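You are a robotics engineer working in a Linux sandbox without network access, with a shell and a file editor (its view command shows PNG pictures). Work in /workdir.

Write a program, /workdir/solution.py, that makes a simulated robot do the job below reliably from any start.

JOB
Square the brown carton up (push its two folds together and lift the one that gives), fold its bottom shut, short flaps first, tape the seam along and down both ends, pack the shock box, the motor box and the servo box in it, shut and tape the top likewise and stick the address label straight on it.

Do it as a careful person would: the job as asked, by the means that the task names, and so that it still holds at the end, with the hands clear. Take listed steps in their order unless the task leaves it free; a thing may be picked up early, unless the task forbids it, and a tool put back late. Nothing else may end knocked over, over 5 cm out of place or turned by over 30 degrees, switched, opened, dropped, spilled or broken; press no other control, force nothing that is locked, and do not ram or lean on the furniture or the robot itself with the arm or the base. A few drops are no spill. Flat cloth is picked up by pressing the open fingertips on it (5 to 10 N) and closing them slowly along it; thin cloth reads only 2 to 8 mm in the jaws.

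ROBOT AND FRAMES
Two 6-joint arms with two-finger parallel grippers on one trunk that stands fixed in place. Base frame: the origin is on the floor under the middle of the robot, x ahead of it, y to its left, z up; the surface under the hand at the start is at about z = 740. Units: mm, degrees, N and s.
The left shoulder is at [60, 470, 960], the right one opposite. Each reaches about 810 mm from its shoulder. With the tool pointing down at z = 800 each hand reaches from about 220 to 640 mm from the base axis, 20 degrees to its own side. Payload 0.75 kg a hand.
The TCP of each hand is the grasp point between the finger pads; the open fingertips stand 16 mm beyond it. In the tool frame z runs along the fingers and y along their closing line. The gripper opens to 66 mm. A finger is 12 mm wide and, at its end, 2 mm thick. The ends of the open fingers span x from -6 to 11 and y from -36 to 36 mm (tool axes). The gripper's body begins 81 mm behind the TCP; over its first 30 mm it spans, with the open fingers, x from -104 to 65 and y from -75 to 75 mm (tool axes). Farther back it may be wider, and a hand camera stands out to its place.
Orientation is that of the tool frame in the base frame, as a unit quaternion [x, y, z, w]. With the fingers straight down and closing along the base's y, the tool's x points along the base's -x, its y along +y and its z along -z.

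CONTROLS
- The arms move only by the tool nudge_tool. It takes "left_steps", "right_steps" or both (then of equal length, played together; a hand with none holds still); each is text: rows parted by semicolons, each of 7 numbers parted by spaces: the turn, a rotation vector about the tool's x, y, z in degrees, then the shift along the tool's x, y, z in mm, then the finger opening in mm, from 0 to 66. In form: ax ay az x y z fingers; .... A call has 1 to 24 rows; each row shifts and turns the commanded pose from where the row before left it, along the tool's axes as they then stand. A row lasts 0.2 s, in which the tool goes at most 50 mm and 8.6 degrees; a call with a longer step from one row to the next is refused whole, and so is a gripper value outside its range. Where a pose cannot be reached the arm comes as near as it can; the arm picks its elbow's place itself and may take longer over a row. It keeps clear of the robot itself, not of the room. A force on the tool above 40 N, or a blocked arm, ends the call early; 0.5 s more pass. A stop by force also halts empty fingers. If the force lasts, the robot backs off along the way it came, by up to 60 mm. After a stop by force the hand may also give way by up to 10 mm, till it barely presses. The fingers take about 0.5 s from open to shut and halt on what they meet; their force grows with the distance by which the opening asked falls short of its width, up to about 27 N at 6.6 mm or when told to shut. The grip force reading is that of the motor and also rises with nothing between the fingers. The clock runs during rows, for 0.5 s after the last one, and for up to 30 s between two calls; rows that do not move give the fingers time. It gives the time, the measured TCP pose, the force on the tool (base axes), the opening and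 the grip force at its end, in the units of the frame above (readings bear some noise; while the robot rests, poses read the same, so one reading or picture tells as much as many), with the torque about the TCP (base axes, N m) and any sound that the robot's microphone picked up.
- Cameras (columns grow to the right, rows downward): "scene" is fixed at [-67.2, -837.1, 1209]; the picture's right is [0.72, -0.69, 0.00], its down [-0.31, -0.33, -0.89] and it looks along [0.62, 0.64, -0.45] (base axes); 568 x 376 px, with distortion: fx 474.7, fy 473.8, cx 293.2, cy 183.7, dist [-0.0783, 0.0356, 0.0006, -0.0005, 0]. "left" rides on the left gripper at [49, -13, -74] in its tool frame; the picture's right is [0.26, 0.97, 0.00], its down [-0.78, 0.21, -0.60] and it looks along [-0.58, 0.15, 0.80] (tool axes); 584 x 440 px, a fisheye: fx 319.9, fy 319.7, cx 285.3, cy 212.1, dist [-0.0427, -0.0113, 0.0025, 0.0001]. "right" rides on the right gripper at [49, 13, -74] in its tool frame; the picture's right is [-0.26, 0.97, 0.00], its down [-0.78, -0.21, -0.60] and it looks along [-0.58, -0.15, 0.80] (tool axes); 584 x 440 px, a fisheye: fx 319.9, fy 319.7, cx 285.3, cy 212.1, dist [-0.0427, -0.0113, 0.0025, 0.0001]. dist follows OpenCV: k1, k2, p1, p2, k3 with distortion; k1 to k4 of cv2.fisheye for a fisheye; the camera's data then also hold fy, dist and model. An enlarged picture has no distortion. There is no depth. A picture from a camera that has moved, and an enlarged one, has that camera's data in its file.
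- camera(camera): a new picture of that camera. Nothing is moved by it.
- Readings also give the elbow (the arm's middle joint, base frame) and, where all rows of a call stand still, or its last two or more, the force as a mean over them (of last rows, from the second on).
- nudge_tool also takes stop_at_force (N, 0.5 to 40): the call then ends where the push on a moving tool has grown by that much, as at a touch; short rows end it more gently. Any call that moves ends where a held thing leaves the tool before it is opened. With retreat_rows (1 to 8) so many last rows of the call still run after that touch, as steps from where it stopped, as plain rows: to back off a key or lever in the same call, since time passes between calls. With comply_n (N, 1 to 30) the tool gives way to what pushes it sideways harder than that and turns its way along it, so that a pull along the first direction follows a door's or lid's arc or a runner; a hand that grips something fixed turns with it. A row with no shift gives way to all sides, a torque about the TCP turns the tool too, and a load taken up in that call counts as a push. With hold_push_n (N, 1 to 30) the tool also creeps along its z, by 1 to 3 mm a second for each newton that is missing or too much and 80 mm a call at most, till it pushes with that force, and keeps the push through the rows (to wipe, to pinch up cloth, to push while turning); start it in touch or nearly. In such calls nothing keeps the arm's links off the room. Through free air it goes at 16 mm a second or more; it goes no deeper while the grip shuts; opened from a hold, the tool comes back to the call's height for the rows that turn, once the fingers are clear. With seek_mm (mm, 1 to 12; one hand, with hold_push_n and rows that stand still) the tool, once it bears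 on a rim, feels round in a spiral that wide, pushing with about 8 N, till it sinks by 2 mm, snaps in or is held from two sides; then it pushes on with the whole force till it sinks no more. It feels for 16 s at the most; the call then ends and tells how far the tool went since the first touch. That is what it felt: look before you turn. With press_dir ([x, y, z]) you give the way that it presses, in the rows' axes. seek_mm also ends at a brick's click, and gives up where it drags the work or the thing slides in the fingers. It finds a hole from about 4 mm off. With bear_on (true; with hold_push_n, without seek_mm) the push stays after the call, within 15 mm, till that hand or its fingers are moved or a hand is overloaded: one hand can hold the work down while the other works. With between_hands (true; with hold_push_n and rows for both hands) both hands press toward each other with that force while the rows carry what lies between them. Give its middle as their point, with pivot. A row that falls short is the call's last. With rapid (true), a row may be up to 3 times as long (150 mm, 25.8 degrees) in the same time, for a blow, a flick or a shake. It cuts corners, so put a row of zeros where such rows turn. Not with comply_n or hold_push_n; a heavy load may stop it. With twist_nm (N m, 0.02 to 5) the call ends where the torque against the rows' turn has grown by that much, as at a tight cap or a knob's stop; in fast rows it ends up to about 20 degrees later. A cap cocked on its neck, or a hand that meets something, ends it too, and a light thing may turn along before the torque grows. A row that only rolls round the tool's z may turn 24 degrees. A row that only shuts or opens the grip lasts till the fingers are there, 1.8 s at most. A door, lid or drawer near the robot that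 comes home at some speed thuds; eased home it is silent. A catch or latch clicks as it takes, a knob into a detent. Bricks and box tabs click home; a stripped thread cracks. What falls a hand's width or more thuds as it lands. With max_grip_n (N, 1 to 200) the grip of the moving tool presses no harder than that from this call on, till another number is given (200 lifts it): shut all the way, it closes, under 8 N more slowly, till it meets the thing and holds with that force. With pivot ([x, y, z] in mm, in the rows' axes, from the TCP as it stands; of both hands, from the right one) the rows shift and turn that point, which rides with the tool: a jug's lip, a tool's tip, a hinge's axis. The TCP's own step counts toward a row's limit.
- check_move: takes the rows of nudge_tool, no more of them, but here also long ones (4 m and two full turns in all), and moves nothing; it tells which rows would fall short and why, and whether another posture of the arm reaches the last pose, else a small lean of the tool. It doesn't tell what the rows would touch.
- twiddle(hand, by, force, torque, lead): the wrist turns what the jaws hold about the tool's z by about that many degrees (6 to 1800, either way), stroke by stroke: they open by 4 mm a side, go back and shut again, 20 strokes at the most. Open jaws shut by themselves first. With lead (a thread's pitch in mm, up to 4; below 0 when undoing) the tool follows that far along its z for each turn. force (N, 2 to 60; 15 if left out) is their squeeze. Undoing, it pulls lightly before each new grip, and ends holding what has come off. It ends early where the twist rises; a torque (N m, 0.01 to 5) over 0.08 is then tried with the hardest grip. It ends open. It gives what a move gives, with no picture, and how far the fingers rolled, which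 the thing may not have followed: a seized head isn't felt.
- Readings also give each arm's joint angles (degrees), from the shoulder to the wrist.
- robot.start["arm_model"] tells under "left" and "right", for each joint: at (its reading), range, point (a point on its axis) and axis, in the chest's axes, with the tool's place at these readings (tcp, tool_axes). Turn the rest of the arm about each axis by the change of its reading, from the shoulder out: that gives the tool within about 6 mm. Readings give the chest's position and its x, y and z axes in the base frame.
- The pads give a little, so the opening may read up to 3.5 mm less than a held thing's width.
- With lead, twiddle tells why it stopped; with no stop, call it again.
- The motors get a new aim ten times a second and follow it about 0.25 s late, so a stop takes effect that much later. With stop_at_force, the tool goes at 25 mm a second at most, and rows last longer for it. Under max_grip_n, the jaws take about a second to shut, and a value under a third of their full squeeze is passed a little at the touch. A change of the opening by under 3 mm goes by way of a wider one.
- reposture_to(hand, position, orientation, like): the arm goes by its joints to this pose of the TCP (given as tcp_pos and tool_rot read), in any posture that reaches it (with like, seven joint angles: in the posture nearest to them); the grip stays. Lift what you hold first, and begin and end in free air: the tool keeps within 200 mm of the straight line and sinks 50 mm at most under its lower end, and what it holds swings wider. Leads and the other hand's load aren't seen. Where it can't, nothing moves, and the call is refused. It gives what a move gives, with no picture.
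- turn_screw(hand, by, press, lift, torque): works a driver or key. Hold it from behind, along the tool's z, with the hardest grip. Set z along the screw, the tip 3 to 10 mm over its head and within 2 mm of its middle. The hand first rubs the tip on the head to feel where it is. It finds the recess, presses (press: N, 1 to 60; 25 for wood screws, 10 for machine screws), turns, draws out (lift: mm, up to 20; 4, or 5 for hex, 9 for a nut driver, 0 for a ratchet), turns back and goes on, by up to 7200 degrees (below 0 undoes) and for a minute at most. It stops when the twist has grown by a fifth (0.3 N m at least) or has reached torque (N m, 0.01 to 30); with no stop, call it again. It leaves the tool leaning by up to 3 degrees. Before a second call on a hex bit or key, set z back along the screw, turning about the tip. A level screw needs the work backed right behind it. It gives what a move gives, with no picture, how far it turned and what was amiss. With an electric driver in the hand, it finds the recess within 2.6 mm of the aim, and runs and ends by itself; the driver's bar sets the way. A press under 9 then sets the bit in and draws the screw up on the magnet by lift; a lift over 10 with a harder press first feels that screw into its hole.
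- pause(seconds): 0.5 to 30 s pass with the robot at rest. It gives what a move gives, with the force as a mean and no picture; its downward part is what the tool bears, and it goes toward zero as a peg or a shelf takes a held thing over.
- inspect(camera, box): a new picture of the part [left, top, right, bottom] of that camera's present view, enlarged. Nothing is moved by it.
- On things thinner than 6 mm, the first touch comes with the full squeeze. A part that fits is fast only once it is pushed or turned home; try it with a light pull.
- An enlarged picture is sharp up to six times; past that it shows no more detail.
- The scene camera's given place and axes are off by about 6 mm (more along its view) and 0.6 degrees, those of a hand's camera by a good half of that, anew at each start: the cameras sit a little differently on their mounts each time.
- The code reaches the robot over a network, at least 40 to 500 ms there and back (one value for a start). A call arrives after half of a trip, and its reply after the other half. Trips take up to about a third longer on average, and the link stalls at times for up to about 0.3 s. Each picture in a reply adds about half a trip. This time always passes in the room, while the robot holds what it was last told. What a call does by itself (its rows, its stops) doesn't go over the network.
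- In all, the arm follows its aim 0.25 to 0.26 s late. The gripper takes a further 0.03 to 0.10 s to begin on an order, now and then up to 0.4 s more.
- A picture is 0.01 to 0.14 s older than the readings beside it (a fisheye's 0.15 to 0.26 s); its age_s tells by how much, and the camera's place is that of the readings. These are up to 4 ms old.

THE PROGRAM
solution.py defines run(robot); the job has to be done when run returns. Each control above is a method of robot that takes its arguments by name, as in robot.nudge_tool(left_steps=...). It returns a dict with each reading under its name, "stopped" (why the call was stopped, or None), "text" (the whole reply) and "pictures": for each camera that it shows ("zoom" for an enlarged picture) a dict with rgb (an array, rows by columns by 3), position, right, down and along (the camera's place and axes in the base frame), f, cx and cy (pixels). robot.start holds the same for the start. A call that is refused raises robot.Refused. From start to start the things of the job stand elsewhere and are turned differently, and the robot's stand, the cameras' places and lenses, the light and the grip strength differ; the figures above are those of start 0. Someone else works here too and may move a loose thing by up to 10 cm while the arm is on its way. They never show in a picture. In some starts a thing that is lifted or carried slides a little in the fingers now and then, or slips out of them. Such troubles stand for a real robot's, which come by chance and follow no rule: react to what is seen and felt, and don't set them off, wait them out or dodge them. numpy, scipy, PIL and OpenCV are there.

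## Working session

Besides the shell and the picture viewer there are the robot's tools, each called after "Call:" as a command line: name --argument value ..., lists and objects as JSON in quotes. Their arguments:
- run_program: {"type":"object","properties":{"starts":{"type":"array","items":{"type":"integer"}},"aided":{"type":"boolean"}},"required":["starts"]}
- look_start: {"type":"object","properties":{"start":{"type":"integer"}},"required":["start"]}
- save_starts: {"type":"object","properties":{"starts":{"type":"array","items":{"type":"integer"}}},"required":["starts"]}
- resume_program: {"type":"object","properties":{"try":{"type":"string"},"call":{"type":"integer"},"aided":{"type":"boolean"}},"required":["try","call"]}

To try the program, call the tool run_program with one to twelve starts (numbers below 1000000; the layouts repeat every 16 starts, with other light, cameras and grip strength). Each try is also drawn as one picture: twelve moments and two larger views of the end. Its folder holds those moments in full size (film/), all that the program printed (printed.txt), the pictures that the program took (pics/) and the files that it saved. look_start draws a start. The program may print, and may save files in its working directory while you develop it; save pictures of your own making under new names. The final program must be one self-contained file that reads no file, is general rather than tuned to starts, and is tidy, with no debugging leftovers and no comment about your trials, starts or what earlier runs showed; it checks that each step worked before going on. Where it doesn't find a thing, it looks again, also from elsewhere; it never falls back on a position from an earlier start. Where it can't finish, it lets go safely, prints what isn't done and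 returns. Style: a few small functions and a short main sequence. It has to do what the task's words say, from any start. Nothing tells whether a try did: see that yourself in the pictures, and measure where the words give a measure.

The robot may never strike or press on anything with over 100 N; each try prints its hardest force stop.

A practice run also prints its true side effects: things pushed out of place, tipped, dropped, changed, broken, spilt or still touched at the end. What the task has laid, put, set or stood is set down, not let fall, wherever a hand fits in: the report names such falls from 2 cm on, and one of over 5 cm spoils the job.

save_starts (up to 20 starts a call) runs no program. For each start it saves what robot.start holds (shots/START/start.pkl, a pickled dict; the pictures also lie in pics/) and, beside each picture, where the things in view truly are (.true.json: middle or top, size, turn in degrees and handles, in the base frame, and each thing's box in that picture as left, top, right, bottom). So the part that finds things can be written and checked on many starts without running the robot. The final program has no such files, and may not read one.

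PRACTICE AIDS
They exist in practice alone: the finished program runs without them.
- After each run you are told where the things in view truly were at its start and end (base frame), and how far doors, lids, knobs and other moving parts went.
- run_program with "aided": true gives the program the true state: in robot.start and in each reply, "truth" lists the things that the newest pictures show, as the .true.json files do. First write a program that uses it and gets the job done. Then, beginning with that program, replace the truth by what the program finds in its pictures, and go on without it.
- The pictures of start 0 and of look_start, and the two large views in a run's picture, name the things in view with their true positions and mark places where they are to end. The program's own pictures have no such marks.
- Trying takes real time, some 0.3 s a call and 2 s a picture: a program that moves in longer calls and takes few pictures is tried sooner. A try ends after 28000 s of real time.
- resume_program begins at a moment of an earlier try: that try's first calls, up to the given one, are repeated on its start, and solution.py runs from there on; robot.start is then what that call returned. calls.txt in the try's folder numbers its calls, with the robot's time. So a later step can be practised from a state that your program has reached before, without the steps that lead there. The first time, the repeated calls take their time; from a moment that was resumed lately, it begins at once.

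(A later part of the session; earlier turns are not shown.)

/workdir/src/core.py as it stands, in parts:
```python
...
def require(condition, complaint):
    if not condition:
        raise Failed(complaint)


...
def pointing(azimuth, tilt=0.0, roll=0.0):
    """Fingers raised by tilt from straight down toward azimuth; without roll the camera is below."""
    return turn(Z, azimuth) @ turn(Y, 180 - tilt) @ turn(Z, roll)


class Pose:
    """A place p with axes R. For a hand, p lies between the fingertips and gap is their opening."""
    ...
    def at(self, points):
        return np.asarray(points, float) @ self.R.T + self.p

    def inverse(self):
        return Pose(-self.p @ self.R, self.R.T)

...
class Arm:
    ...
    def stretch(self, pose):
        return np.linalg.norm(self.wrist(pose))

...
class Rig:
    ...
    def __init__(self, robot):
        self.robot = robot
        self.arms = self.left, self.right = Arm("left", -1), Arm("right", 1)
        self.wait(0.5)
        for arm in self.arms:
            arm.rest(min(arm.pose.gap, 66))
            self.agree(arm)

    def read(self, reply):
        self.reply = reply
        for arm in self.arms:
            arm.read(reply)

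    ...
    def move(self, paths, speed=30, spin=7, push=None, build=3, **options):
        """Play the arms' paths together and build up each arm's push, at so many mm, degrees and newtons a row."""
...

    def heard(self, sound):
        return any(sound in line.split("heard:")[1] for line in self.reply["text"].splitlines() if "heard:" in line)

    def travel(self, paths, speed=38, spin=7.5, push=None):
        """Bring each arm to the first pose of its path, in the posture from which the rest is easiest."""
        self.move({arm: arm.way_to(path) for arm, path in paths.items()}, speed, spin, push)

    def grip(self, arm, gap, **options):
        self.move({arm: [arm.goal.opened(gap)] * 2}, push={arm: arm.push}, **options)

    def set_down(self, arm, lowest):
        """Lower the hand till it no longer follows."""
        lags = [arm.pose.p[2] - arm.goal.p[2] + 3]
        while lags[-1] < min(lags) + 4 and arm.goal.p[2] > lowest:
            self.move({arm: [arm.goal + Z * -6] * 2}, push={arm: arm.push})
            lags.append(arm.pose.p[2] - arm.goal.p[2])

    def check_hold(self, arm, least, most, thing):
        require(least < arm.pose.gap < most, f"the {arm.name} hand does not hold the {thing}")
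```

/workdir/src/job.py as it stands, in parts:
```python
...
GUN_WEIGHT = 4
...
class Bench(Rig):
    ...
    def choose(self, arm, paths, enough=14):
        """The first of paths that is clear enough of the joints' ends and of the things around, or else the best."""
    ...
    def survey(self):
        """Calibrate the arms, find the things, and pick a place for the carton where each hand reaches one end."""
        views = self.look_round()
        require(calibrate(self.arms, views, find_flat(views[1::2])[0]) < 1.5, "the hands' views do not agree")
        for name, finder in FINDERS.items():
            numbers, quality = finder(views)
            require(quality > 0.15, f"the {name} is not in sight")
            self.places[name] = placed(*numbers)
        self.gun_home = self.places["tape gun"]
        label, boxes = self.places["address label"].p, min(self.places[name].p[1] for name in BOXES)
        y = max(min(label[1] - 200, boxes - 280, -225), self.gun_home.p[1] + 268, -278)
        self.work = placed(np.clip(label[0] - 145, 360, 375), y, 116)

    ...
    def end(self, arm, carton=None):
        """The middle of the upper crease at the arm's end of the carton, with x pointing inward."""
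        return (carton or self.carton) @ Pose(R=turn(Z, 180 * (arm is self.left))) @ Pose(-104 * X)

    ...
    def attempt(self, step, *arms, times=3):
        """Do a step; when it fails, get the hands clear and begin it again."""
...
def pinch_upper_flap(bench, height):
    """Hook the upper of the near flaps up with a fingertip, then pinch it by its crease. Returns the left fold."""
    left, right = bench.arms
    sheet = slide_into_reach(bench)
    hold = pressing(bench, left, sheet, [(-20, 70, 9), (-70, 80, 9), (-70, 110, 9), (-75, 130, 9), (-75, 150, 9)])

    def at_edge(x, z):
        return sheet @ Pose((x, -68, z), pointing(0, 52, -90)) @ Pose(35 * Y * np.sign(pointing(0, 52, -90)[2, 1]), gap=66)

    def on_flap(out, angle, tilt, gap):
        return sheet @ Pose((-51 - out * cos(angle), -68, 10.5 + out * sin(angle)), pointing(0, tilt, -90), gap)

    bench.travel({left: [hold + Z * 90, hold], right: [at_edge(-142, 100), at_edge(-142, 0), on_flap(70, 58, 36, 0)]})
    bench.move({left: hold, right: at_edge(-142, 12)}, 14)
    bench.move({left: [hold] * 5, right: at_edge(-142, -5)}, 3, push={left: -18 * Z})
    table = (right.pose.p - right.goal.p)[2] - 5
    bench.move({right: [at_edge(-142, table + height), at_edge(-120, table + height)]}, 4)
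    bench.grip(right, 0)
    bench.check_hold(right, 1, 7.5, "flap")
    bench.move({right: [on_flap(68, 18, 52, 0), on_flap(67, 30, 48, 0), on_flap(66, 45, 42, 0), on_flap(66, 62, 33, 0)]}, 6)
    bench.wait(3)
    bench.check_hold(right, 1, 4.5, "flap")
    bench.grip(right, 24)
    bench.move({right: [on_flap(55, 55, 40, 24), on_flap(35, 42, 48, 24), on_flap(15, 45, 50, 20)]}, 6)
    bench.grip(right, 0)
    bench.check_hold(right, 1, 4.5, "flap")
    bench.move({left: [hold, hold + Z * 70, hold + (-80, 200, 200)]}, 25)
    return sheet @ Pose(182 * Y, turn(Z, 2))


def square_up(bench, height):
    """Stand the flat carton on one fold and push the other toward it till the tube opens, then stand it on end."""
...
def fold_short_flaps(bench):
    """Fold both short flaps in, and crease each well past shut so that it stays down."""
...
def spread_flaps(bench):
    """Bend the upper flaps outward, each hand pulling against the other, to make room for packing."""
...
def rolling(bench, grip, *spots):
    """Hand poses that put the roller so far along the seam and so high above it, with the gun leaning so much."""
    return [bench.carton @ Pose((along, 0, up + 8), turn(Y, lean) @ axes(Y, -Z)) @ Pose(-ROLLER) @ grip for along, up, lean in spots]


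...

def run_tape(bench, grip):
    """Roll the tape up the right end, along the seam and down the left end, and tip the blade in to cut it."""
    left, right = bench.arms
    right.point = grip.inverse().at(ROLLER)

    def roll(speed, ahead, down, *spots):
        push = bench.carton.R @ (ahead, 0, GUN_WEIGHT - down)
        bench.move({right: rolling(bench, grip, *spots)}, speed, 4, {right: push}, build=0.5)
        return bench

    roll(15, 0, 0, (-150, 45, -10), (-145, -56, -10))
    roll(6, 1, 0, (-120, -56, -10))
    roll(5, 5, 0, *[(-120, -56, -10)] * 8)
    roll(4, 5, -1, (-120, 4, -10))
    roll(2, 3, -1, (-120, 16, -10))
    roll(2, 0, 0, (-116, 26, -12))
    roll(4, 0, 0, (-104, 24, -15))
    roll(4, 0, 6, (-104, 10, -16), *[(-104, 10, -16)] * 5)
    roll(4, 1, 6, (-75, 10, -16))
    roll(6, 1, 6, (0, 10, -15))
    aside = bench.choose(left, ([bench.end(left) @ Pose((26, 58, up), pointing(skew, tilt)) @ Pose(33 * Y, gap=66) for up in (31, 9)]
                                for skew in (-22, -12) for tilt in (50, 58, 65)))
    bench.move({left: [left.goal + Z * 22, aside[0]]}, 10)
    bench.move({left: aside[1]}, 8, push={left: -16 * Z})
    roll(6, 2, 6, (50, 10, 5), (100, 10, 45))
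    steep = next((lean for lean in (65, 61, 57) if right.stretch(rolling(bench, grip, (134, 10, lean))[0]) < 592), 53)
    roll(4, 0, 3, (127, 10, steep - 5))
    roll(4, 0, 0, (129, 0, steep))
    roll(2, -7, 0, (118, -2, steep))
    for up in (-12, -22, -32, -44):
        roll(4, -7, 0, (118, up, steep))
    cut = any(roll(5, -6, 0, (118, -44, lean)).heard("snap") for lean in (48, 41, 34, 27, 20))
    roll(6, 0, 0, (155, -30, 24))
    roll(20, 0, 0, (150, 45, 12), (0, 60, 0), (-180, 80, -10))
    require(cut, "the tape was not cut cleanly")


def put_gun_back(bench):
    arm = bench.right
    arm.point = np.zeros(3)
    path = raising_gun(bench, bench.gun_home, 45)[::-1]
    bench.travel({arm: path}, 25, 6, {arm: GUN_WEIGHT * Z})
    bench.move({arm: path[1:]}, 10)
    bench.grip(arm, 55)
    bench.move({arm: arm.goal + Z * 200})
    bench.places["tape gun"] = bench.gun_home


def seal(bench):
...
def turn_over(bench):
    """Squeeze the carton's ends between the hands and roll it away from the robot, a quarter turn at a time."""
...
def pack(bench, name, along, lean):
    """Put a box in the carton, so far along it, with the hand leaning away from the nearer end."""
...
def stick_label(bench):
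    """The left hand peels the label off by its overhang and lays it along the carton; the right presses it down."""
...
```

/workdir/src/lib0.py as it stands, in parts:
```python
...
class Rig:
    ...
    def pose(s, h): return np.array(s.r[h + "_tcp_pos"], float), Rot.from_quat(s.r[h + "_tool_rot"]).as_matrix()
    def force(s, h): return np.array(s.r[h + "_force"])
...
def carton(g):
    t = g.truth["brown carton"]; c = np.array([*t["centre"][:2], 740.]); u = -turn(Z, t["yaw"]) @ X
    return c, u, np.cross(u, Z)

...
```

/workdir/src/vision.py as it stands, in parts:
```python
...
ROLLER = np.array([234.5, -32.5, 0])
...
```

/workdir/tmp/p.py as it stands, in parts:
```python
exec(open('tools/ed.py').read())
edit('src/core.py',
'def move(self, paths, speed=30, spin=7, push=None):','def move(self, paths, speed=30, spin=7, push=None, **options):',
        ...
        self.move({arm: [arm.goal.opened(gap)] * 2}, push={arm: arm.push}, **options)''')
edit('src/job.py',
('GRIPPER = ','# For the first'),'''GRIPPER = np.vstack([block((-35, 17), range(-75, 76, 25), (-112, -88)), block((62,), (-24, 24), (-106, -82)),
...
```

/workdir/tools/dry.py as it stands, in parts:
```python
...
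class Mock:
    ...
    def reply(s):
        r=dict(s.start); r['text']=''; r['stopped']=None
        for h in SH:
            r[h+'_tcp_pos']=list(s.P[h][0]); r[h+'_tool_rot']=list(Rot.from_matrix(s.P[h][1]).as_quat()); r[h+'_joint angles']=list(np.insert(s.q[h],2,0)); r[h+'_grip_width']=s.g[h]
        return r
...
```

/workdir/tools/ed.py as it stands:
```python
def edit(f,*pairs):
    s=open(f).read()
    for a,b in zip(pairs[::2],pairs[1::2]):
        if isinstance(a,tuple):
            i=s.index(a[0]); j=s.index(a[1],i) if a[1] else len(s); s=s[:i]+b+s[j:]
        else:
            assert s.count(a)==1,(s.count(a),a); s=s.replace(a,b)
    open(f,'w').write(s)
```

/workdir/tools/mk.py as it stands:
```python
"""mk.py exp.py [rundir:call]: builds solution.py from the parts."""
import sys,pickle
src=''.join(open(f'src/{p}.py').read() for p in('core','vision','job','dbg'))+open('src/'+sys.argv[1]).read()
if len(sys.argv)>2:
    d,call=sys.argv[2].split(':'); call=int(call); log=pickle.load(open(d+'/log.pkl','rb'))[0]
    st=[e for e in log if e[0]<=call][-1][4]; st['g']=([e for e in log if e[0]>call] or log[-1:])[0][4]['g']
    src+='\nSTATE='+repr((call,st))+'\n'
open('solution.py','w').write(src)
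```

```bash
cd /workdir && python3 - <<'E'
import sys; sys.path.insert(0,'tools')
from ed import edit
edit('src/core.py',
('    def set_down(self, arm, lowest):','    def check_hold'),'''    def set_down(self, arm, lowest, step=6):
        """Lower the hand till it lags behind or bears on something."""
        def lag():
            return arm.pose.p[2] - arm.goal.p[2] + arm.force[2] / 4

        lags = [lag() + 3]
        while lags[-1] < min(lags) + 4.5 and arm.goal.p[2] > lowest:
            self.move({arm: [arm.goal + Z * -step] * 3}, push={arm: arm.push})
            lags.append(lag())

''',
('    def heard(self, sound):','    def travel'),'',
'''        self.robot = robot
        self.arms''','''        self.robot, self.sounds = robot, ""
        self.arms''',
'''        self.reply = reply
''','''        self.reply = reply
        self.sounds += "".join(line.partition("heard:")[2] for line in reply["text"].splitlines())
''')
edit('src/job.py',
('    bench.move({left: hold, right: at_edge(-142, 12)}, 14)','    bench.move({right: [at_edge(-142, table + height)'),
'''    bench.move({left: hold, right: at_edge(-142, 14)}, 14)
    bench.move({left: [hold] * 5, right: at_edge(-142, 7)}, 3, push={left: -18 * Z})
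    bench.set_down(right, at_edge(0, -9).p[2], 3)
    table = (right.pose.p - at_edge(0, 0).p)[2]
''',
('def run_tape(bench, grip):','def put_gun_back'),'''def run_tape(bench, grip):
    """Roll the tape up the right end, along the seam and down the left end, and tip the blade in to cut it."""
    left, right = bench.arms
    right.point = grip.inverse().at(ROLLER)

    def roll(speed, ahead, down, *spots):
        bench.sounds, push = "", bench.carton.R @ (ahead, 0, GUN_WEIGHT - down)
        bench.move({right: rolling(bench, grip, *spots)}, speed, 4, {right: push}, build=0.5)
        return bench.sounds

    roll(15, 0, 0, (-150, 45, -10), (-145, -56, -10))
    roll(6, 1, 0, (-120, -56, -10))
    require("rip" in roll(4, 5, -1, *[(-120, -56, -10)] * 8, (-120, 4, -10)), "the tape does not take on the right end")
    roll(2, 3, -1, (-120, 16, -10))
    roll(2, 0, 0, (-116, 30, -12), (-106, 26, -15))
    require("rip" in roll(4, 0.5, 6, *[(-108, 10, -16)] * 7, (-75, 10, -16)), "the tape does not take on the seam")
    roll(6, 1, 6, (0, 10, -15))
    aside = bench.choose(left, ([bench.end(left) @ Pose((26, 58, up), pointing(skew, tilt)) @ Pose(33 * Y, gap=66) for up in (31, 9)]
                                for skew in (-22, -12) for tilt in (50, 58, 65)))
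    bench.move({left: [left.goal + Z * 22, aside[0]]}, 10)
    bench.move({left: aside[1]}, 8, push={left: -16 * Z})
    steep = next((lean for lean in (65, 61, 57) if right.stretch(rolling(bench, grip, (134, 10, lean))[0]) < 592), 53)
    roll(6, 2, 6, (50, 10, 5), (100, 10, 45))
    roll(4, 0, 3, (129, 10, steep - 5))
    roll(4, 0, 0, (132, 0, steep))
    require("rip" in roll(3, -7, 0, *[(118, -2, steep)] * 5, (118, -45, steep)), "the tape does not take on the left end")
    require(any("snap" in roll(5, -6, 0, (118, -45, lean)) for lean in (43, 36, 29, 22)), "the tape is not cut")
    roll(6, 0, 0, (150, -30, 24))
    roll(20, 0, 0, (150, 45, 12), (0, 60, 0), (-180, 80, -10))


''')
E
cat > src/e1.py <<'E'
def main(g):
    g.robot.zoomed=("turn_over","spread_flaps","pack","stick_label","press")
    g.survey(); g.attempt(lambda:square_up(g,3),times=2); fold_short_flaps(g); seal(g); turn_over(g); spread_flaps(g)
    for a in (("shock box",-60,12),("motor box",-6,0),("servo box",59,-12)): g.attempt(lambda:pack(g,*a))
    g.robot.zoomed+=("roll","fold_short_flaps","hold_long_flaps_shut")
    fold_short_flaps(g); seal(g); stick_label(g)
E
python3 tools/mk.py e1.py; GAM=50 ONLY=roll python3 tools/dry.py 6 9| cut -c1-260
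```

```text
6:W-210,1157s,450  9:W-193,1156s,450  
roll:974 run_tape:990 seal:1011 911 | R/STRETCH=9:606;
roll:974 run_tape:991 seal:1011 911 | R/STRETCH=9:606;
roll:974 run_tape:992 seal:1011 911 | R/STRETCH=9:605;
```

```bash
cd /workdir && sed -i 's/self.gun_home.p\[1\] + 268, -278)/min(self.gun_home.p[1] + 268, -208), -278)/' src/job.py && python3 tools/mk.py e1.py; GAM=50 python3 tools/dry.py 6 9| cut -c1-260 | grep -v "^pack:"
```

```text
6:W-210,1157s,450  9:W-208,1157s,450  
travel:291 look_round:635 survey:642 None | L/JUMP=[ 54 2 123 35 2 -59]@all;
raising_gun:942 put_gun_back:1001 0 | R/merit=6:3 9:3;
turn_over:1038 911 | R/rail/gun=9:1;
turn_over:1039 911 | R/rail/gun=9:6;
bend_long_f:868 hold_long_f:878 seal:1010 841 | R/rail/gun=9:0;
hold_long_f:878 seal:1010 841 | R/rail/gun=9:0;
bend_long_f:868 hold_long_f:881 seal:1010 841 | R/rail/gun=9:3;
hold_long_f:888 seal:1010 841 | R/rail/gun=9:5;
```

```bash
cd /workdir && python3 - <<'E'
import sys; sys.path.insert(0,'tools')
from ed import edit
edit('src/job.py','''min(self.gun_home.p[1] + 268, -208), -278)
''','''min(self.gun_home.p[1] + 268, -211), -278)
        self.gun_home += Y * np.clip(y - 270 - self.gun_home.p[1], -20, 0)
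''')
E
python3 tools/mk.py e1.py; GAM=50 python3 tools/dry.py 6 9| cut -c1-260 | grep -v "^pack:"
```

```text
6:W-211,1158s,450  9:W-211,1156s,450  
travel:291 look_round:635 survey:642 None | L/JUMP=[ 54 2 123 35 2 -59]@all;
raising_gun:943 put_gun_back:1002 0 | R/merit=6:2 9:2;
raising_gun:943 take_gun:950 0 | R/merit=6:3 9:2;
put_gun_bac:1004 seal:1013 911 | R/LIMIT=[ -1 11 106 0 61 173]@9;
put_gun_bac:1004 seal:1013 841 | R/LIMIT=[ -1 11 106 0 61 173]@9;
```

Call:
run_program --starts '[9,3,0,15]' --aided true

```text
start 9: the program ran to its end; ended at 362 s after 145 calls; force stops 0; side effects: parcel back bottom is still touched; parcel front bottom is still touched; tape gun is still touched; picture: runs/060_start9/film.png
truly, at the start (base frame, mm): brown carton middle [398.0, -119.0, 742.0], turned -89.0 degrees; shock box middle [346.0, 209.0, 758.0], turned 100.0 degrees; brown carton inside top [353.0, -120.0, 818.0], turned -89.0 degrees; motor box middle [415.0, 282.0, 767.0], turned 100.0 degrees; servo box middle [435.0, 168.0, 762.0], turned 100.0 degrees; address label middle [581.0, 99.0, 815.0], turned -93.0 degrees; brown carton left bottom flap middle [312.0, -91.0, 748.0], turned to 0.0 degrees (shut 90.0, open 0.0); brown carton front bottom flap middle [309.0, -121.0, 742.0], turned to 0.0 degrees (shut 90.0, open 0.0); brown carton left wall middle [397.0, -89.0, 748.0], turned to 2.0 degrees (shut 90.0, open 0.0); spares board middle [386.0, 226.0, 743.0], turned 100.0 degrees; brown carton back bottom flap middle [312.0, -271.0, 751.0], turned to 0.0 degrees (shut 90.0, open 0.0); brown carton back wall middle [401.0, -269.0, 751.0], turned to 178.0 degrees (shut 90.0, open 0.0); brown carton left top flap middle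 [482.0, -88.0, 748.0], turned to 0.0 degrees (shut 90.0, open 0.0); brown carton front top flap middle [486.0, -118.0, 742.0], turned to 0.0 degrees (shut 90.0, open 0.0); brown carton back top flap middle [490.0, -267.0, 751.0], turned to 0.0 degrees (shut 90.0, open 0.0); label feeder middle [607.0, 98.0, 777.0], turned -93.0 degrees
truly, at the end (base frame, mm): brown carton middle [296.0, -250.0, 866.0], turned -64.0 degrees; shock box middle [346.0, 209.0, 758.0], turned 100.0 degrees; brown carton inside top [365.0, -216.0, 911.0], turned -64.0 degrees; motor box middle [415.0, 282.0, 767.0], turned 100.0 degrees; servo box middle [435.0, 168.0, 762.0], turned 100.0 degrees; address label middle [581.0, 99.0, 815.0], turned -93.0 degrees; brown carton left bottom flap middle [334.0, -158.0, 910.0], turned to 95.1 degrees (shut 90.0, open 0.0); brown carton left wall middle [319.0, -123.0, 866.0], turned to 87.4 degrees (shut 90.0, open 0.0); red tape gun middle [454.0, -384.0, 1050.0], turned 119.0 degrees; brown carton back bottom flap middle [402.0, -205.0, 917.0], turned to 90.4 degrees (shut 90.0, open 0.0); brown carton front bottom flap middle [330.0, -233.0, 917.0], turned to 90.4 degrees (shut 90.0, open 0.0); brown carton back wall middle [436.0, -188.0, 866.0], turned to 92.6 degrees (shut 90.0, open 0.0); brown carton right bottom flap middle [398.0, -280.0, 911.0], turned to 93.3 degrees (shut 90.0, open 0.0); brown carton left top flap middle [319.0, -123.0, 781.0], turned to 0.2 degrees (shut 90.0, open 0.0); brown carton right wall middle [414.0, -314.0, 866.0], turned to 87.4 degrees (shut 90.0, open 0.0); brown carton right top flap middle [414.0, -315.0, 782.0], turned to 0.0 degrees (shut 90.0, open 0.0)
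truly, parts that move: brown carton left bottom flap turns from 90 (shut) to 0 (open) degrees: 0 at the start, 0 to 158.1 on the way, 95.1 at the end; brown carton front bottom flap turns from 90 (shut) to 0 (open) degrees: 0 at the start, -2.1 to 90.4 on the way, 90.4 at the end; brown carton left wall turns from 90 (shut) to 0 (open) degrees: 2 at the start, 2 to 135 on the way, 87.4 at the end; brown carton back bottom flap turns from 90 (shut) to 0 (open) degrees: 0 at the start, -55.8 to 90.4 on the way, 90.4 at the end; brown carton back wall turns from 90 (shut) to 0 (open) degrees: 178 at the start, 45 to 178 on the way, 92.6 at the end; brown carton left top flap turns from 90 (shut) to 0 (open) degrees: 0 at the start, 0 to 0.2 on the way, 0.2 at the end; brown carton front top flap turns from 90 (shut) to 0 (open) degrees: 0 at the start, -2.2 to 2.7 on the way, 2.2 at the end; brown carton back top flap turns from 90 (shut) to 0 (open) degrees: 0 at the start, -0.6 to 3.9 on the way, -0.6 at the end

start 3: the program ran to its end; ended at 147 s after 77 calls; force stops 0; side effects: parcel back bottom is still touched; picture: runs/060_start3/film.png
truly, at the start (base frame, mm): brown carton middle [430.0, -216.0, 742.0], turned -72.0 degrees; shock box middle [395.0, 44.0, 758.0], turned 92.0 degrees; brown carton inside top [388.0, -230.0, 818.0], turned -72.0 degrees; motor box middle [473.0, 106.0, 767.0], turned 92.0 degrees; servo box middle [477.0, -9.0, 762.0], turned 92.0 degrees; address label middle [608.0, -36.0, 815.0], turned -120.0 degrees; spares board middle [436.0, 55.0, 743.0], turned 92.0 degrees; brown carton left bottom flap middle [340.0, -213.0, 748.0], turned to 0.0 degrees (shut 90.0, open 0.0); brown carton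 front bottom flap middle [346.0, -243.0, 742.0], turned to 0.0 degrees (shut 90.0, open 0.0); brown carton left wall middle [421.0, -187.0, 748.0], turned to 2.0 degrees (shut 90.0, open 0.0); brown carton back bottom flap middle [392.0, -386.0, 751.0], turned to 0.0 degrees (shut 90.0, open 0.0); brown carton back wall middle [477.0, -358.0, 751.0], turned to 178.0 degrees (shut 90.0, open 0.0); brown carton left top flap middle [501.0, -161.0, 748.0], turned to 0.0 degrees (shut 90.0, open 0.0); brown carton front top flap middle [515.0, -188.0, 742.0], turned to 0.0 degrees (shut 90.0, open 0.0); brown carton back top flap middle [561.0, -331.0, 751.0], turned to 0.0 degrees (shut 90.0, open 0.0); label feeder middle [631.0, -49.0, 777.0], turned -120.0 degrees
truly, at the end (base frame, mm): brown carton middle [422.0, -239.0, 826.0], turned -81.0 degrees; shock box middle [395.0, 44.0, 758.0], turned 92.0 degrees; brown carton inside top [387.0, -190.0, 892.0], turned -81.0 degrees; motor box middle [473.0, 106.0, 767.0], turned 92.0 degrees; servo box middle [477.0, -9.0, 762.0], turned 92.0 degrees; address label middle [608.0, -36.0, 815.0], turned -120.0 degrees; brown carton back bottom flap middle [359.0, -337.0, 956.0], turned to -22.2 degrees (shut 90.0, open 0.0); brown carton right bottom flap middle [362.0, -375.0, 957.0], turned to -0.4 degrees (shut 90.0, open 0.0); brown carton back wall middle [443.0, -344.0, 931.0], turned to 176.2 degrees (shut 90.0, open 0.0); brown carton right wall middle [445.0, -373.0, 944.0], turned to 3.8 degrees (shut 90.0, open 0.0); brown carton front bottom flap middle [335.0, -241.0, 841.0], turned to -0.0 degrees (shut 90.0, open 0.0); brown carton left bottom flap middle [336.0, -212.0, 828.0], turned to 0.4 degrees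 (shut 90.0, open 0.0); brown carton back top flap middle [530.0, -342.0, 916.0], turned to 0.0 degrees (shut 90.0, open 0.0); brown carton left wall middle [420.0, -210.0, 814.0], turned to 3.8 degrees (shut 90.0, open 0.0); brown carton front top flap middle [510.0, -236.0, 812.0], turned to 0.6 degrees (shut 90.0, open 0.0); brown carton left top flap middle [503.0, -208.0, 800.0], turned to -0.1 degrees (shut 90.0, open 0.0)
truly, parts that move: brown carton left bottom flap turns from 90 (shut) to 0 (open) degrees: 0 at the start, 0 to 0.4 on the way, 0.4 at the end; brown carton front bottom flap turns from 90 (shut) to 0 (open) degrees: 0 at the start, 0 to 0.1 on the way, -0 at the end; brown carton left wall turns from 90 (shut) to 0 (open) degrees: 2 at the start, 2 to 4.3 on the way, 3.8 at the end; brown carton back bottom flap turns from 90 (shut) to 0 (open) degrees: 0 at the start, -52.1 to 0 on the way, -22.2 at the end; brown carton back wall turns from 90 (shut) to 0 (open) degrees: 178 at the start, 175.7 to 178 on the way, 176.2 at the end; brown carton left top flap turns from 90 (shut) to 0 (open) degrees: 0 at the start, -0.1 to 0 on the way, -0.1 at the end; brown carton front top flap turns from 90 (shut) to 0 (open) degrees: 0 at the start, 0 to 0.6 on the way, 0.6 at the end; brown carton back top flap turns from 90 (shut) to 0 (open) degrees: 0 at the start, 0 to 0 on the way, 0 at the end

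start 0: the program ran to its end; ended at 480 s after 193 calls; force stops 0; side effects: none; picture: runs/060_start0/film.png
truly, at the start (base frame, mm): brown carton middle [462.0, -292.0, 742.0], turned -91.0 degrees; shock box middle [380.0, 93.0, 758.0], turned -168.0 degrees; brown carton inside top [417.0, -292.0, 818.0], turned -91.0 degrees; motor box middle [304.0, 158.0, 767.0], turned -168.0 degrees; servo box middle [418.0, 183.0, 762.0], turned -168.0 degrees; address label middle [492.0, -67.0, 815.0], turned -84.0 degrees; spares board middle [361.0, 132.0, 743.0], turned -168.0 degrees; brown carton left bottom flap middle [377.0, -261.0, 748.0], turned to 0.0 degrees (shut 90.0, open 0.0); brown carton front bottom flap middle [373.0, -291.0, 742.0], turned to 0.0 degrees (shut 90.0, open 0.0); brown carton left wall middle [462.0, -262.0, 748.0], turned to 2.0 degrees (shut 90.0, open 0.0); brown carton back bottom flap middle [371.0, -441.0, 751.0], turned to 0.0 degrees (shut 90.0, open 0.0); label feeder middle [518.0, -64.0, 777.0], turned -84.0 degrees; brown carton back wall middle [459.0, -442.0, 751.0], turned to 178.0 degrees (shut 90.0, open 0.0); brown carton right bottom flap middle [374.0, -471.0, 744.0], turned to -0.0 degrees (shut 90.0, open 0.0); brown carton left top flap middle [547.0, -264.0, 748.0], turned to 0.0 degrees (shut 90.0, open 0.0); brown carton right wall middle [459.0, -473.0, 744.0], turned to 2.0 degrees (shut 90.0, open 0.0)
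truly, at the end (base frame, mm): brown carton middle [371.0, -258.0, 895.0], turned -62.0 degrees; shock box middle [380.0, 93.0, 758.0], turned -168.0 degrees; motor box middle [304.0, 158.0, 767.0], turned -168.0 degrees; servo box middle [418.0, 183.0, 762.0], turned -168.0 degrees; address label middle [492.0, -67.0, 815.0], turned -84.0 degrees; brown carton left wall middle [323.0, -166.0, 818.0], turned to 87.4 degrees (shut 90.0, open 0.0); brown carton right wall middle [422.0, -355.0, 818.0], turned to 87.4 degrees (shut 90.0, open 0.0); brown carton right top flap middle [347.0, -395.0, 819.0], turned to 0.0 degrees (shut 90.0, open 0.0); brown carton left top flap middle [248.0, -206.0, 818.0], turned to 0.3 degrees (shut 90.0, open 0.0); brown carton left bottom flap middle [380.0, -179.0, 820.0], turned to 93.2 degrees (shut 90.0, open 0.0); brown carton right bottom flap middle [446.0, -300.0, 817.0], turned to 89.9 degrees (shut 90.0, open 0.0); brown carton front bottom flap middle [416.0, -234.0, 857.0], turned to 90.3 degrees (shut 90.0, open 0.0); brown carton back wall middle [374.0, -264.0, 742.0], turned to 92.6 degrees (shut 90.0, open 0.0); brown carton front top flap middle [292.0, -299.0, 895.0], turned to 0.8 degrees (shut 90.0, open 0.0); brown carton back bottom flap middle [419.0, -240.0, 780.0], turned to 90.2 degrees (shut 90.0, open 0.0); brown carton back top flap middle [295.0, -305.0, 742.0], turned to 0.4 degrees (shut 90.0, open 0.0)
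truly, parts that move: brown carton left bottom flap turns from 90 (shut) to 0 (open) degrees: 0 at the start, 0 to 156.9 on the way, 93.2 at the end; brown carton front bottom flap turns from 90 (shut) to 0 (open) degrees: 0 at the start, -2.7 to 90.4 on the way, 90.3 at the end; brown carton left wall turns from 90 (shut) to 0 (open) degrees: 2 at the start, 2 to 135 on the way, 87.4 at the end; brown carton back bottom flap turns from 90 (shut) to 0 (open) degrees: 0 at the start, -52.7 to 90.4 on the way, 90.2 at the end; brown carton back wall turns from 90 (shut) to 0 (open) degrees: 178 at the start, 45 to 178 on the way, 92.6 at the end; brown carton right bottom flap turns from 90 (shut) to 0 (open) degrees: -0 at the start, -0 to 149.7 on the way, 89.9 at the end; brown carton left top flap turns from 90 (shut) to 0 (open) degrees: 0 at the start, 0 to 0.5 on the way, 0.3 at the end; brown carton right wall turns from 90 (shut) to 0 (open) degrees: 2 at the start, 2 to 135 on the way, 87.4 at the end

start 15: the program ran to its end; ended at 387 s after 159 calls; force stops 0; side effects: parcel back bottom is still touched; tape gun is still touched; picture: runs/060_start15/film.png
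truly, at the start (base frame, mm): shock box middle [464.0, -8.0, 758.0], turned -81.0 degrees; brown carton inside top [443.0, -324.0, 818.0], turned -84.0 degrees; motor box middle [395.0, -80.0, 767.0], turned -81.0 degrees; servo box middle [376.0, 35.0, 762.0], turned -81.0 degrees; address label middle [611.0, -78.0, 815.0], turned -91.0 degrees; brown carton back bottom flap middle [415.0, -478.0, 751.0], turned to 0.0 degrees (shut 90.0, open 0.0); brown carton front bottom flap middle [399.0, -329.0, 742.0], turned to 0.0 degrees (shut 90.0, open 0.0); brown carton left bottom flap middle [400.0, -299.0, 748.0], turned to 0.0 degrees (shut 90.0, open 0.0); brown carton back wall middle [503.0, -469.0, 751.0], turned to 178.0 degrees (shut 90.0, open 0.0); brown carton left wall middle [485.0, -290.0, 748.0], turned to 2.0 degrees (shut 90.0, open 0.0); brown carton back top flap middle [592.0, -460.0, 751.0], turned to 0.0 degrees (shut 90.0, open 0.0); brown carton left top flap middle [569.0, -281.0, 748.0], turned to 0.0 degrees (shut 90.0, open 0.0); brown carton front top flap middle [576.0, -311.0, 742.0], turned to 0.0 degrees (shut 90.0, open 0.0); spares board middle [424.0, -24.0, 743.0], turned -81.0 degrees; red tape gun middle [503.0, -643.0, 769.0], turned 1.0 degrees
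truly, at the end (base frame, mm): brown carton middle [241.0, -223.0, 859.0], turned -95.0 degrees; shock box middle [464.0, -6.0, 758.0], turned -81.0 degrees; brown carton inside top [315.0, -229.0, 907.0], turned -95.0 degrees; motor box middle [394.0, -77.0, 767.0], turned -81.0 degrees; servo box middle [377.0, 37.0, 762.0], turned -81.0 degrees; address label middle [611.0, -78.0, 815.0], turned -91.0 degrees; red tape gun middle [262.0, -110.0, 999.0], turned -98.0 degrees; brown carton back bottom flap middle [353.0, -239.0, 915.0], turned to 90.3 degrees (shut 90.0, open 0.0); brown carton left bottom flap middle [319.0, -164.0, 908.0], turned to 92.3 degrees (shut 90.0, open 0.0); brown carton back wall middle [394.0, -242.0, 866.0], turned to 92.5 degrees (shut 90.0, open 0.0); brown carton left wall middle [326.0, -126.0, 863.0], turned to 87.5 degrees (shut 90.0, open 0.0); brown carton front bottom flap middle [277.0, -226.0, 912.0], turned to 89.9 degrees (shut 90.0, open 0.0); brown carton back top flap middle [397.0, -242.0, 778.0], turned to 1.3 degrees (shut 90.0, open 0.0); brown carton right bottom flap middle [311.0, -301.0, 909.0], turned to 90.1 degrees (shut 90.0, open 0.0); brown carton left top flap middle [329.0, -133.0, 778.0], turned to 10.1 degrees (shut 90.0, open 0.0); brown carton right wall middle [309.0, -339.0, 863.0], turned to 87.5 degrees (shut 90.0, open 0.0)
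truly, parts that move: brown carton back bottom flap turns from 90 (shut) to 0 (open) degrees: 0 at the start, -56.5 to 90.3 on the way, 90.3 at the end; brown carton front bottom flap turns from 90 (shut) to 0 (open) degrees: 0 at the start, -3 to 90.4 on the way, 89.9 at the end; brown carton left bottom flap turns from 90 (shut) to 0 (open) degrees: 0 at the start, 0 to 154 on the way, 92.3 at the end; brown carton back wall turns from 90 (shut) to 0 (open) degrees: 178 at the start, 45 to 178 on the way, 92.5 at the end; brown carton left wall turns from 90 (shut) to 0 (open) degrees: 2 at the start, 2 to 135 on the way, 87.5 at the end; brown carton back top flap turns from 90 (shut) to 0 (open) degrees: 0 at the start, 0 to 6.9 on the way, 1.3 at the end; brown carton left top flap turns from 90 (shut) to 0 (open) degrees: 0 at the start, 0 to 17.1 on the way, 10.1 at the end; brown carton front top flap turns from 90 (shut) to 0 (open) degrees: 0 at the start, -5.5 to 3.2 on the way, 0.3 at the end
```

```bash
cd /workdir; for s in 9 3 0 15; do python3 tools/v.py 60:$s t 125 999 | cut -c1-170 | uniq -w 12; done
```

```text
runs/060_start9 FAILED the tape does not take on the right end
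127 fit find_gun:545 find:663 [ 350.2 -459.8 -1.7] q0.90
138 fit take_gun:962 seal:1012 [52.7 6. -2.5] q0.44
141 fit take_gun:962 seal:1012 [50.8 11.3 -2.4] q0.58
144 FAIL require:19 run_tape:980 ('the tape does not take on the right end',)
runs/060_start3 Trouble: a hand cannot reach its place
FAILED a hand cannot reach its place
runs/060_start0 FAILED a hand cannot reach its place
126 fit locate:682 hold_long_fl:892 [ 359.5 -278.9 117. 1.2 90. 90. 90. 90. ] q0.88 true [ 359. -281.] 116 @126
129 fit find_gun:545 find:663 [ 316.8 -661.8 1.4] q0.90
140 fit take_gun:962 seal:1012 [50.5 3.9 -4.1] q0.38
143 fit take_gun:962 seal:1012 [49. 11.3 -1.8] q0.63
146 x roll:975 run_tape:980 heard: rip, rip
149 x roll:975 run_tape:983 heard: rip, rip
150 x roll:975 run_tape:984 heard: rip, rip
153 x roll:975 run_tape:990 heard: rip, rip, rip
154 x roll:975 run_tape:990 heard: rip
157 x roll:975 run_tape:993 heard: rip, rip
158 x roll:975 run_tape:994 heard: snap
174 fit locate:682 seal:1015 [ 359. -282.2 116.8 -0.2 90. 90. 90. 90. ] q0.67 true [ 359. -281.] 116 @174
189 x turn_over:1039 left hand out of reach, approached as far as the arm can: row 20 (row 20: the arm would meet the robot's body; short by 14.0 mm and 0.0 degrees)
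192 FAIL check_reply:287 turn_over:1039 ('a hand cannot reach its place',)
runs/060_start15 FAILED the tape does not take on the left end
126 fit locate:682 hold_long_fl:892 [ 373.5 -291.1 117. 1.2 90. 90. 90. 90. ] q0.77 true [ 370. -287.] 117 @126
129 fit find_gun:545 find:663 [ 410.7 -662.2 0.3] q0.90
140 fit take_gun:962 seal:1012 [48. 0.8 -4.9] q0.55
143 fit take_gun:962 seal:1012 [48.4 7.7 -8.4] q0.69
146 x roll:975 run_tape:980 heard: rip
149 x roll:975 run_tape:983 heard: rip, rip
153 x roll:975 run_tape:990 heard: snap
158 FAIL require:19 run_tape:993 ('the tape does not take on the left end',)
```

```bash
cd /workdir && python3 tools/v.py 60:3 t 50 99 | cut -c1-260; python3 tools/v.py 60:3 m 58 99; python3 tools/gun.py 60:9; python3 tools/v.py 60:9 m 141 145; ONLY=locate python3 tools/v.py 60:9 t 115 125|tail -2;  python3 tools/gun.py 60:15; python3 tools/v.py 60:15 m 143 160;  python3 tools/v.py 60:0 m 143 160; python3 tools/v.py 60:0 m 176 193; python3 tools/v.py 60:0 z 170 199 3
```

```text
runs/060_start3 Trouble: a hand cannot reach its place
FAILED a hand cannot reach its place
63 x square_up:783 right hand out of reach, approached as far as the arm can: row 12 (row 12: joint 6 at its end (1 is at the shoulder); short by 7.0 mm and 2.0 degrees)
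64 FAIL check_reply:287 square_up:783 ('a hand cannot reach its place',)
75 x let_go:699 right hand out of reach, approached as far as the arm can: row 5 (row 5: joint 6 at its end (1 is at the shoulder); short by 8.0 mm and 0.0 degrees)
76 FAIL check_reply:287 let_go:699 ('a hand cannot reach its place',)
59 119s pinch_upper_:763 R[ 382 -376 809] e[-3.8 1.6 -1.5] a1 g24.2 f[-2 1 -4]
60 122s pinch_upper_:764 R[ 402 -375 761] e[0. 0.9 0.4] a0 g19.8 f[-1 0 4]
61 123s pinch_upper_:765 R[ 402 -375 761] e[3.5 1.3 4. ] a1 g2.7 f[-7 -3 10]
62 127s pinch_upper_:767 L[294 42 949] e[-1.8 0.3 -1.3] a0 g66.0 f[ 3 -4 -2]
63 130s square_up:783 R[ 388 -193 1002] e[ 15.2 -153.5 -37.7] a57 g2.4 f[ 1 0 -4]
65 132s let_go:697 L[294 42 949] e[-2.1 1.7 -1.7] a0 g66.0 f[ 2 -4 -1]
66 135s let_go:699 L[ 281 68 1123] e[-1.3 2.7 -0.5] a0 g66.0 f[ 0 2 -3]
68 137s set_down:303 R[ 403 -347 959] e[-0. 1.7 0.1] a0 g2.4 f[0 0 2]
69 138s set_down:303 R[ 403 -347 953] e[-0.5 1.3 -1.3] a0 g2.4 f[1 1 1]
70 140s set_down:303 R[ 403 -347 947] e[-0.6 0.8 0.3] a0 g2.4 f[0 0 3]
71 141s set_down:303 R[ 403 -347 941] e[0.2 0.2 0.6] a1 g2.4 f[0 1 3]
72 142s set_down:303 R[ 403 -347 935] e[ 0.7 -0.4 2.4] a1 g2.7 f[ 0 -1 4]
73 143s set_down:303 R[ 403 -347 929] e[ 1.1 -1.4 2.8] a2 g2.9 f[ 0 -1 6]
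74 145s let_go:697 R[ 403 -347 929] e[ 0.5 -0.7 0.1] a0 g14.8 f[2 1 0]
75 146s let_go:699 R[ 360 -340 1077] e[ 0.6 -0.6 -114.2] a0 g14.8 f[ 1 2 -4]
138 want [-220  -15  231] roller [-157  -42   59] lean -10 steer -3 camber -11 hand y -20 | droop 51 twist 0 roll -2 tip [ 55   1 -15] push [0. 4.] g21.8 
141 want [-219  -17  225] roller [-157   -2   52] lean -10 steer -1 camber 2 hand y -21 | droop 51 twist -0 roll -2 tip [ 54   0 -15] push [0. 4.] g21.8 
145 want [-120    0    4] roller [-125   -5   -5] lean -6 steer 1 camber 0 hand y -22 | droop 51 twist -6 roll 1 tip [ 53   1 -15] push [5. 5.] g22.6 
142 354s roll:975 run_tape:978 R[ 476 -394 1033] e[ 0.4 0.7 -0.4] a1 g21.8 f[-1 0 -2]
143 356s roll:975 run_tape:979 R[ 464 -372 1033] e[ 2. -2.9 -1.8] a0 g21.8 f[ 6 -2 -4]
144 361s roll:975 run_tape:980 R[ 464 -372 1093] e[-2. 5.5 -2.1] a2 g22.6 f[ 2 -3 -8]
115 fit locate:682 hold_long_fl:883 [ 366.7 -218.1 116.4 1.2 90. 43.2 90. 58.2] q0.78 true [ 367. -211.] 116 @115
124 fit locate:682 hold_long_fl:892 [ 367.2 -215.6 116.7 0.7 90. 90. 90. 90. ] q0.80 true [ 365. -216.] 116 @124
140 want [-220  -15  231] roller [-162  -26   53] lean -10 steer -1 camber -8 hand y -16 | droop 48 twist 0 roll 0 tip [ 51  -1 -17] push [0. 4.] g21.5 
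143 want [-220  -19  230] roller [-162   -2   52] lean -10 steer 0 camber -0 hand y -20 | droop 48 twist 0 roll 0 tip [ 51  -1 -18] push [0. 4.] g21.5 
159 want [118   0 -45] roller [-16  87   7] lean 79 steer 1 camber 19 hand y 40 | droop 17 twist -2 roll 5 tip [ 39   2 -27] push [-7.  4.] g22.2 rip rip, rip snap
144 339s roll:975 run_tape:978 R[ 488 -467 1036] e[ 1. 0. -2.2] a1 g21.5 f[ 0 0 -1]
145 340s roll:975 run_tape:979 R[ 477 -444 1036] e[ 0.4 -2. -3.5] a1 g21.5 f[ 8 -3 -3]
146 346s roll:975 run_tape:980 R[ 477 -444 1096] e[-3.8 6.5 -4.5] a2 g22.1 f[ 2 -4 -7]
147 348s roll:975 run_tape:981 R[ 477 -444 1108] e[-3.6 7.5 -3.9] a3 g22.5 f[ 2 -2 -7]
148 350s roll:975 run_tape:982 R[ 477 -445 1112] e[-0.2 -0.1 -2.1] a1 g21.8 f[-1 1 -3]
149 355s roll:975 run_tape:983 R[ 465 -420 1095] e[ 0.9 -15.6 -8.8] a4 g22.8 f[ 8 -6 -1]
150 358s roll:975 run_tape:984 R[ 429 -351 1096] e[ 1.4 -16.5 -12.2] a6 g27.0 f[ 7 -7 -3]
151 362s run_tape:987 L[ 422 -187 942] e[ 1.8 3.2 -8.8] a1 g65.9 f[ 0 -1 -2]
152 363s run_tape:988 L[ 422 -187 920] e[-2.2 2.3 1.6] a5 g65.9 f[ 4 -6 19]
153 368s roll:975 run_tape:990 R[ 365 -225 1108] e[-5.2 3. -5.9] a2 g21.9 f[-2 -3 -3]
154 374s roll:975 run_tape:990 R[ 303 -103 1082] e[-7.3 3.6 -9.3] a3 g21.9 f[-1 -6 -4]
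155 375s roll:975 run_tape:990 R[ 300 -98 1081] e[ -6.9 4.3 -10. ] a3 g21.9 f[-1 -6 -5]
156 379s roll:975 run_tape:991 R[ 271 -40 1048] e[-0.1 -2. -6.4] a2 g21.9 f[ 0 -8 -5]
157 381s roll:975 run_tape:992 R[ 265 -29 1025] e[ 0. -2.5 -1.4] a1 g21.9 f[ 1 -7 -4]
158 386s roll:975 run_tape:993 R[271 -41 980] e[ 18.1 -15.5 5.1] a9 g22.2 f[1 2 2]
144 352s roll:975 run_tape:978 R[ 468 -457 1033] e[-1.2 0.4 1.1] a1 g21.6 f[ 0 0 -2]
145 354s roll:975 run_tape:979 R[ 457 -435 1033] e[-0. -2.6 -1.7] a1 g21.6 f[ 7 -4 -3]
146 359s roll:975 run_tape:980 R[ 457 -435 1093] e[-3.1 5.4 -5.1] a2 g22.6 f[ 4 -5 -7]
147 361s roll:975 run_tape:981 R[ 457 -435 1105] e[-2.7 8.1 -3.7] a3 g22.6 f[ 2 -2 -8]
148 364s roll:975 run_tape:982 R[ 457 -435 1109] e[-1.8 2.1 -0.5] a1 g21.7 f[ 0 0 -2]
149 369s roll:975 run_tape:983 R[ 444 -410 1091] e[-1.9 1.2 1.5] a2 g21.8 f[ 5 -2 6]
150 372s roll:975 run_tape:984 R[ 409 -341 1093] e[-2.2 2.6 1. ] a2 g21.8 f[ 5 -1 6]
151 375s run_tape:987 L[ 409 -180 942] e[ 1.7 1.9 -4.3] a1 g65.9 f[-6 8 2]
152 377s run_tape:988 L[ 409 -180 920] e[0.6 0.5 4.9] a5 g65.9 f[ 2 -3 21]
153 382s roll:975 run_tape:990 R[ 346 -216 1104] e[-2.2 3.8 12. ] a3 g21.8 f[-1 -3 10]
154 388s roll:975 run_tape:990 R[ 282 -91 1078] e[-5. 3.2 -3.7] a1 g22.4 f[ 0 -7 -1]
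155 392s roll:975 run_tape:991 R[ 253 -34 1046] e[-2.1 -0.2 -6.4] a1 g21.9 f[-1 -8 -5]
156 394s roll:975 run_tape:992 R[ 247 -22 1024] e[-1.7 -1.6 -2. ] a1 g21.9 f[ 0 -9 -4]
157 400s roll:975 run_tape:993 R[253 -35 979] e[ 3.7 -6.2 0.3] a2 g23.3 f[-3 6 -2]
158 403s roll:975 run_tape:994 R[ 276 -79 1027] e[ 4.7 -7.5 -3.5] a3 g23.3 f[-1 12 -5]
159 406s roll:975 run_tape:995 R[ 286 -100 1065] e[-1.1 1.4 -2.1] a0 g22.7 f[ 1 6 -3]
160 411s roll:975 run_tape:996 R[ 467 -454 1167] e[-1.1 1.7 -1.3] a1 g22.2 f[-4 1 -9]
176 457s travel:291 turn_over:1037 L[ 286 -138 942] e[-3.6 0.6 -3.6] a1 g20.5 f[-1 9 0] R[ 431 -426 942] e[ 1.3 0.1 -0.4] a0 g20.3 f[0 0 2]
177 459s turn_over:1039 L[ 298 -162 852] e[-0. 1.2 -2.3] a1 g20.5 f[-2 9 2] R[ 420 -403 852] e[ 1.1 -0.9 0.3] a0 g20.3 f[ 0 -1 2]
179 461s turn_over:1040 L[ 309 -183 852] e[-0.8 2.4 -3.9] a1 g20.5 f[-1 12 2] R[ 409 -381 852] e[ 1.3 -1.3 -1.3] a0 g20.3 f[ 4 -3 -4]
181 467s turn_over:1041 L[ 311 -170 869] e[-0.4 -0.3 -1.3] a1 g20.7 f[-4 9 0] R[ 409 -369 869] e[ 0.5 -3. -0.2] a0 g20.6 f[ 0 -9 0]
183 470s turn_over:1041 L[ 311 -165 817] e[-0.9 0.6 -3.2] a1 g20.1 f[-8 15 4] R[ 409 -365 817] e[ 0.7 -1. 3.1] a1 g20.1 f[-2 -9 7]
185 471s turn_over:1042 L[ 311 -165 817] e[-0.7 1. -3. ] a0 g20.1 f[-3 5 2] R[ 409 -365 817] e[ 1.6 -1.2 0.1] a1 g20.1 f[-4 -1 2]
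187 473s turn_over:1043 L[ 299 -140 817] e[-1.9 1.8 -5.3] a1 g20.1 f[ 4 -7 -5] R[ 421 -390 817] e[ 0.4 -0.4 -0.9] a0 g20.1 f[-6 1 2]
189 478s turn_over:1039 L[ 301 -144 817] e[-0.8 0.6 13.9] a2 g20.1 f[0 9 4] R[ 419 -386 817] e[ 0.8 -0. -1.5] a0 g20.1 f[-3 1 4]
8 pictures
```

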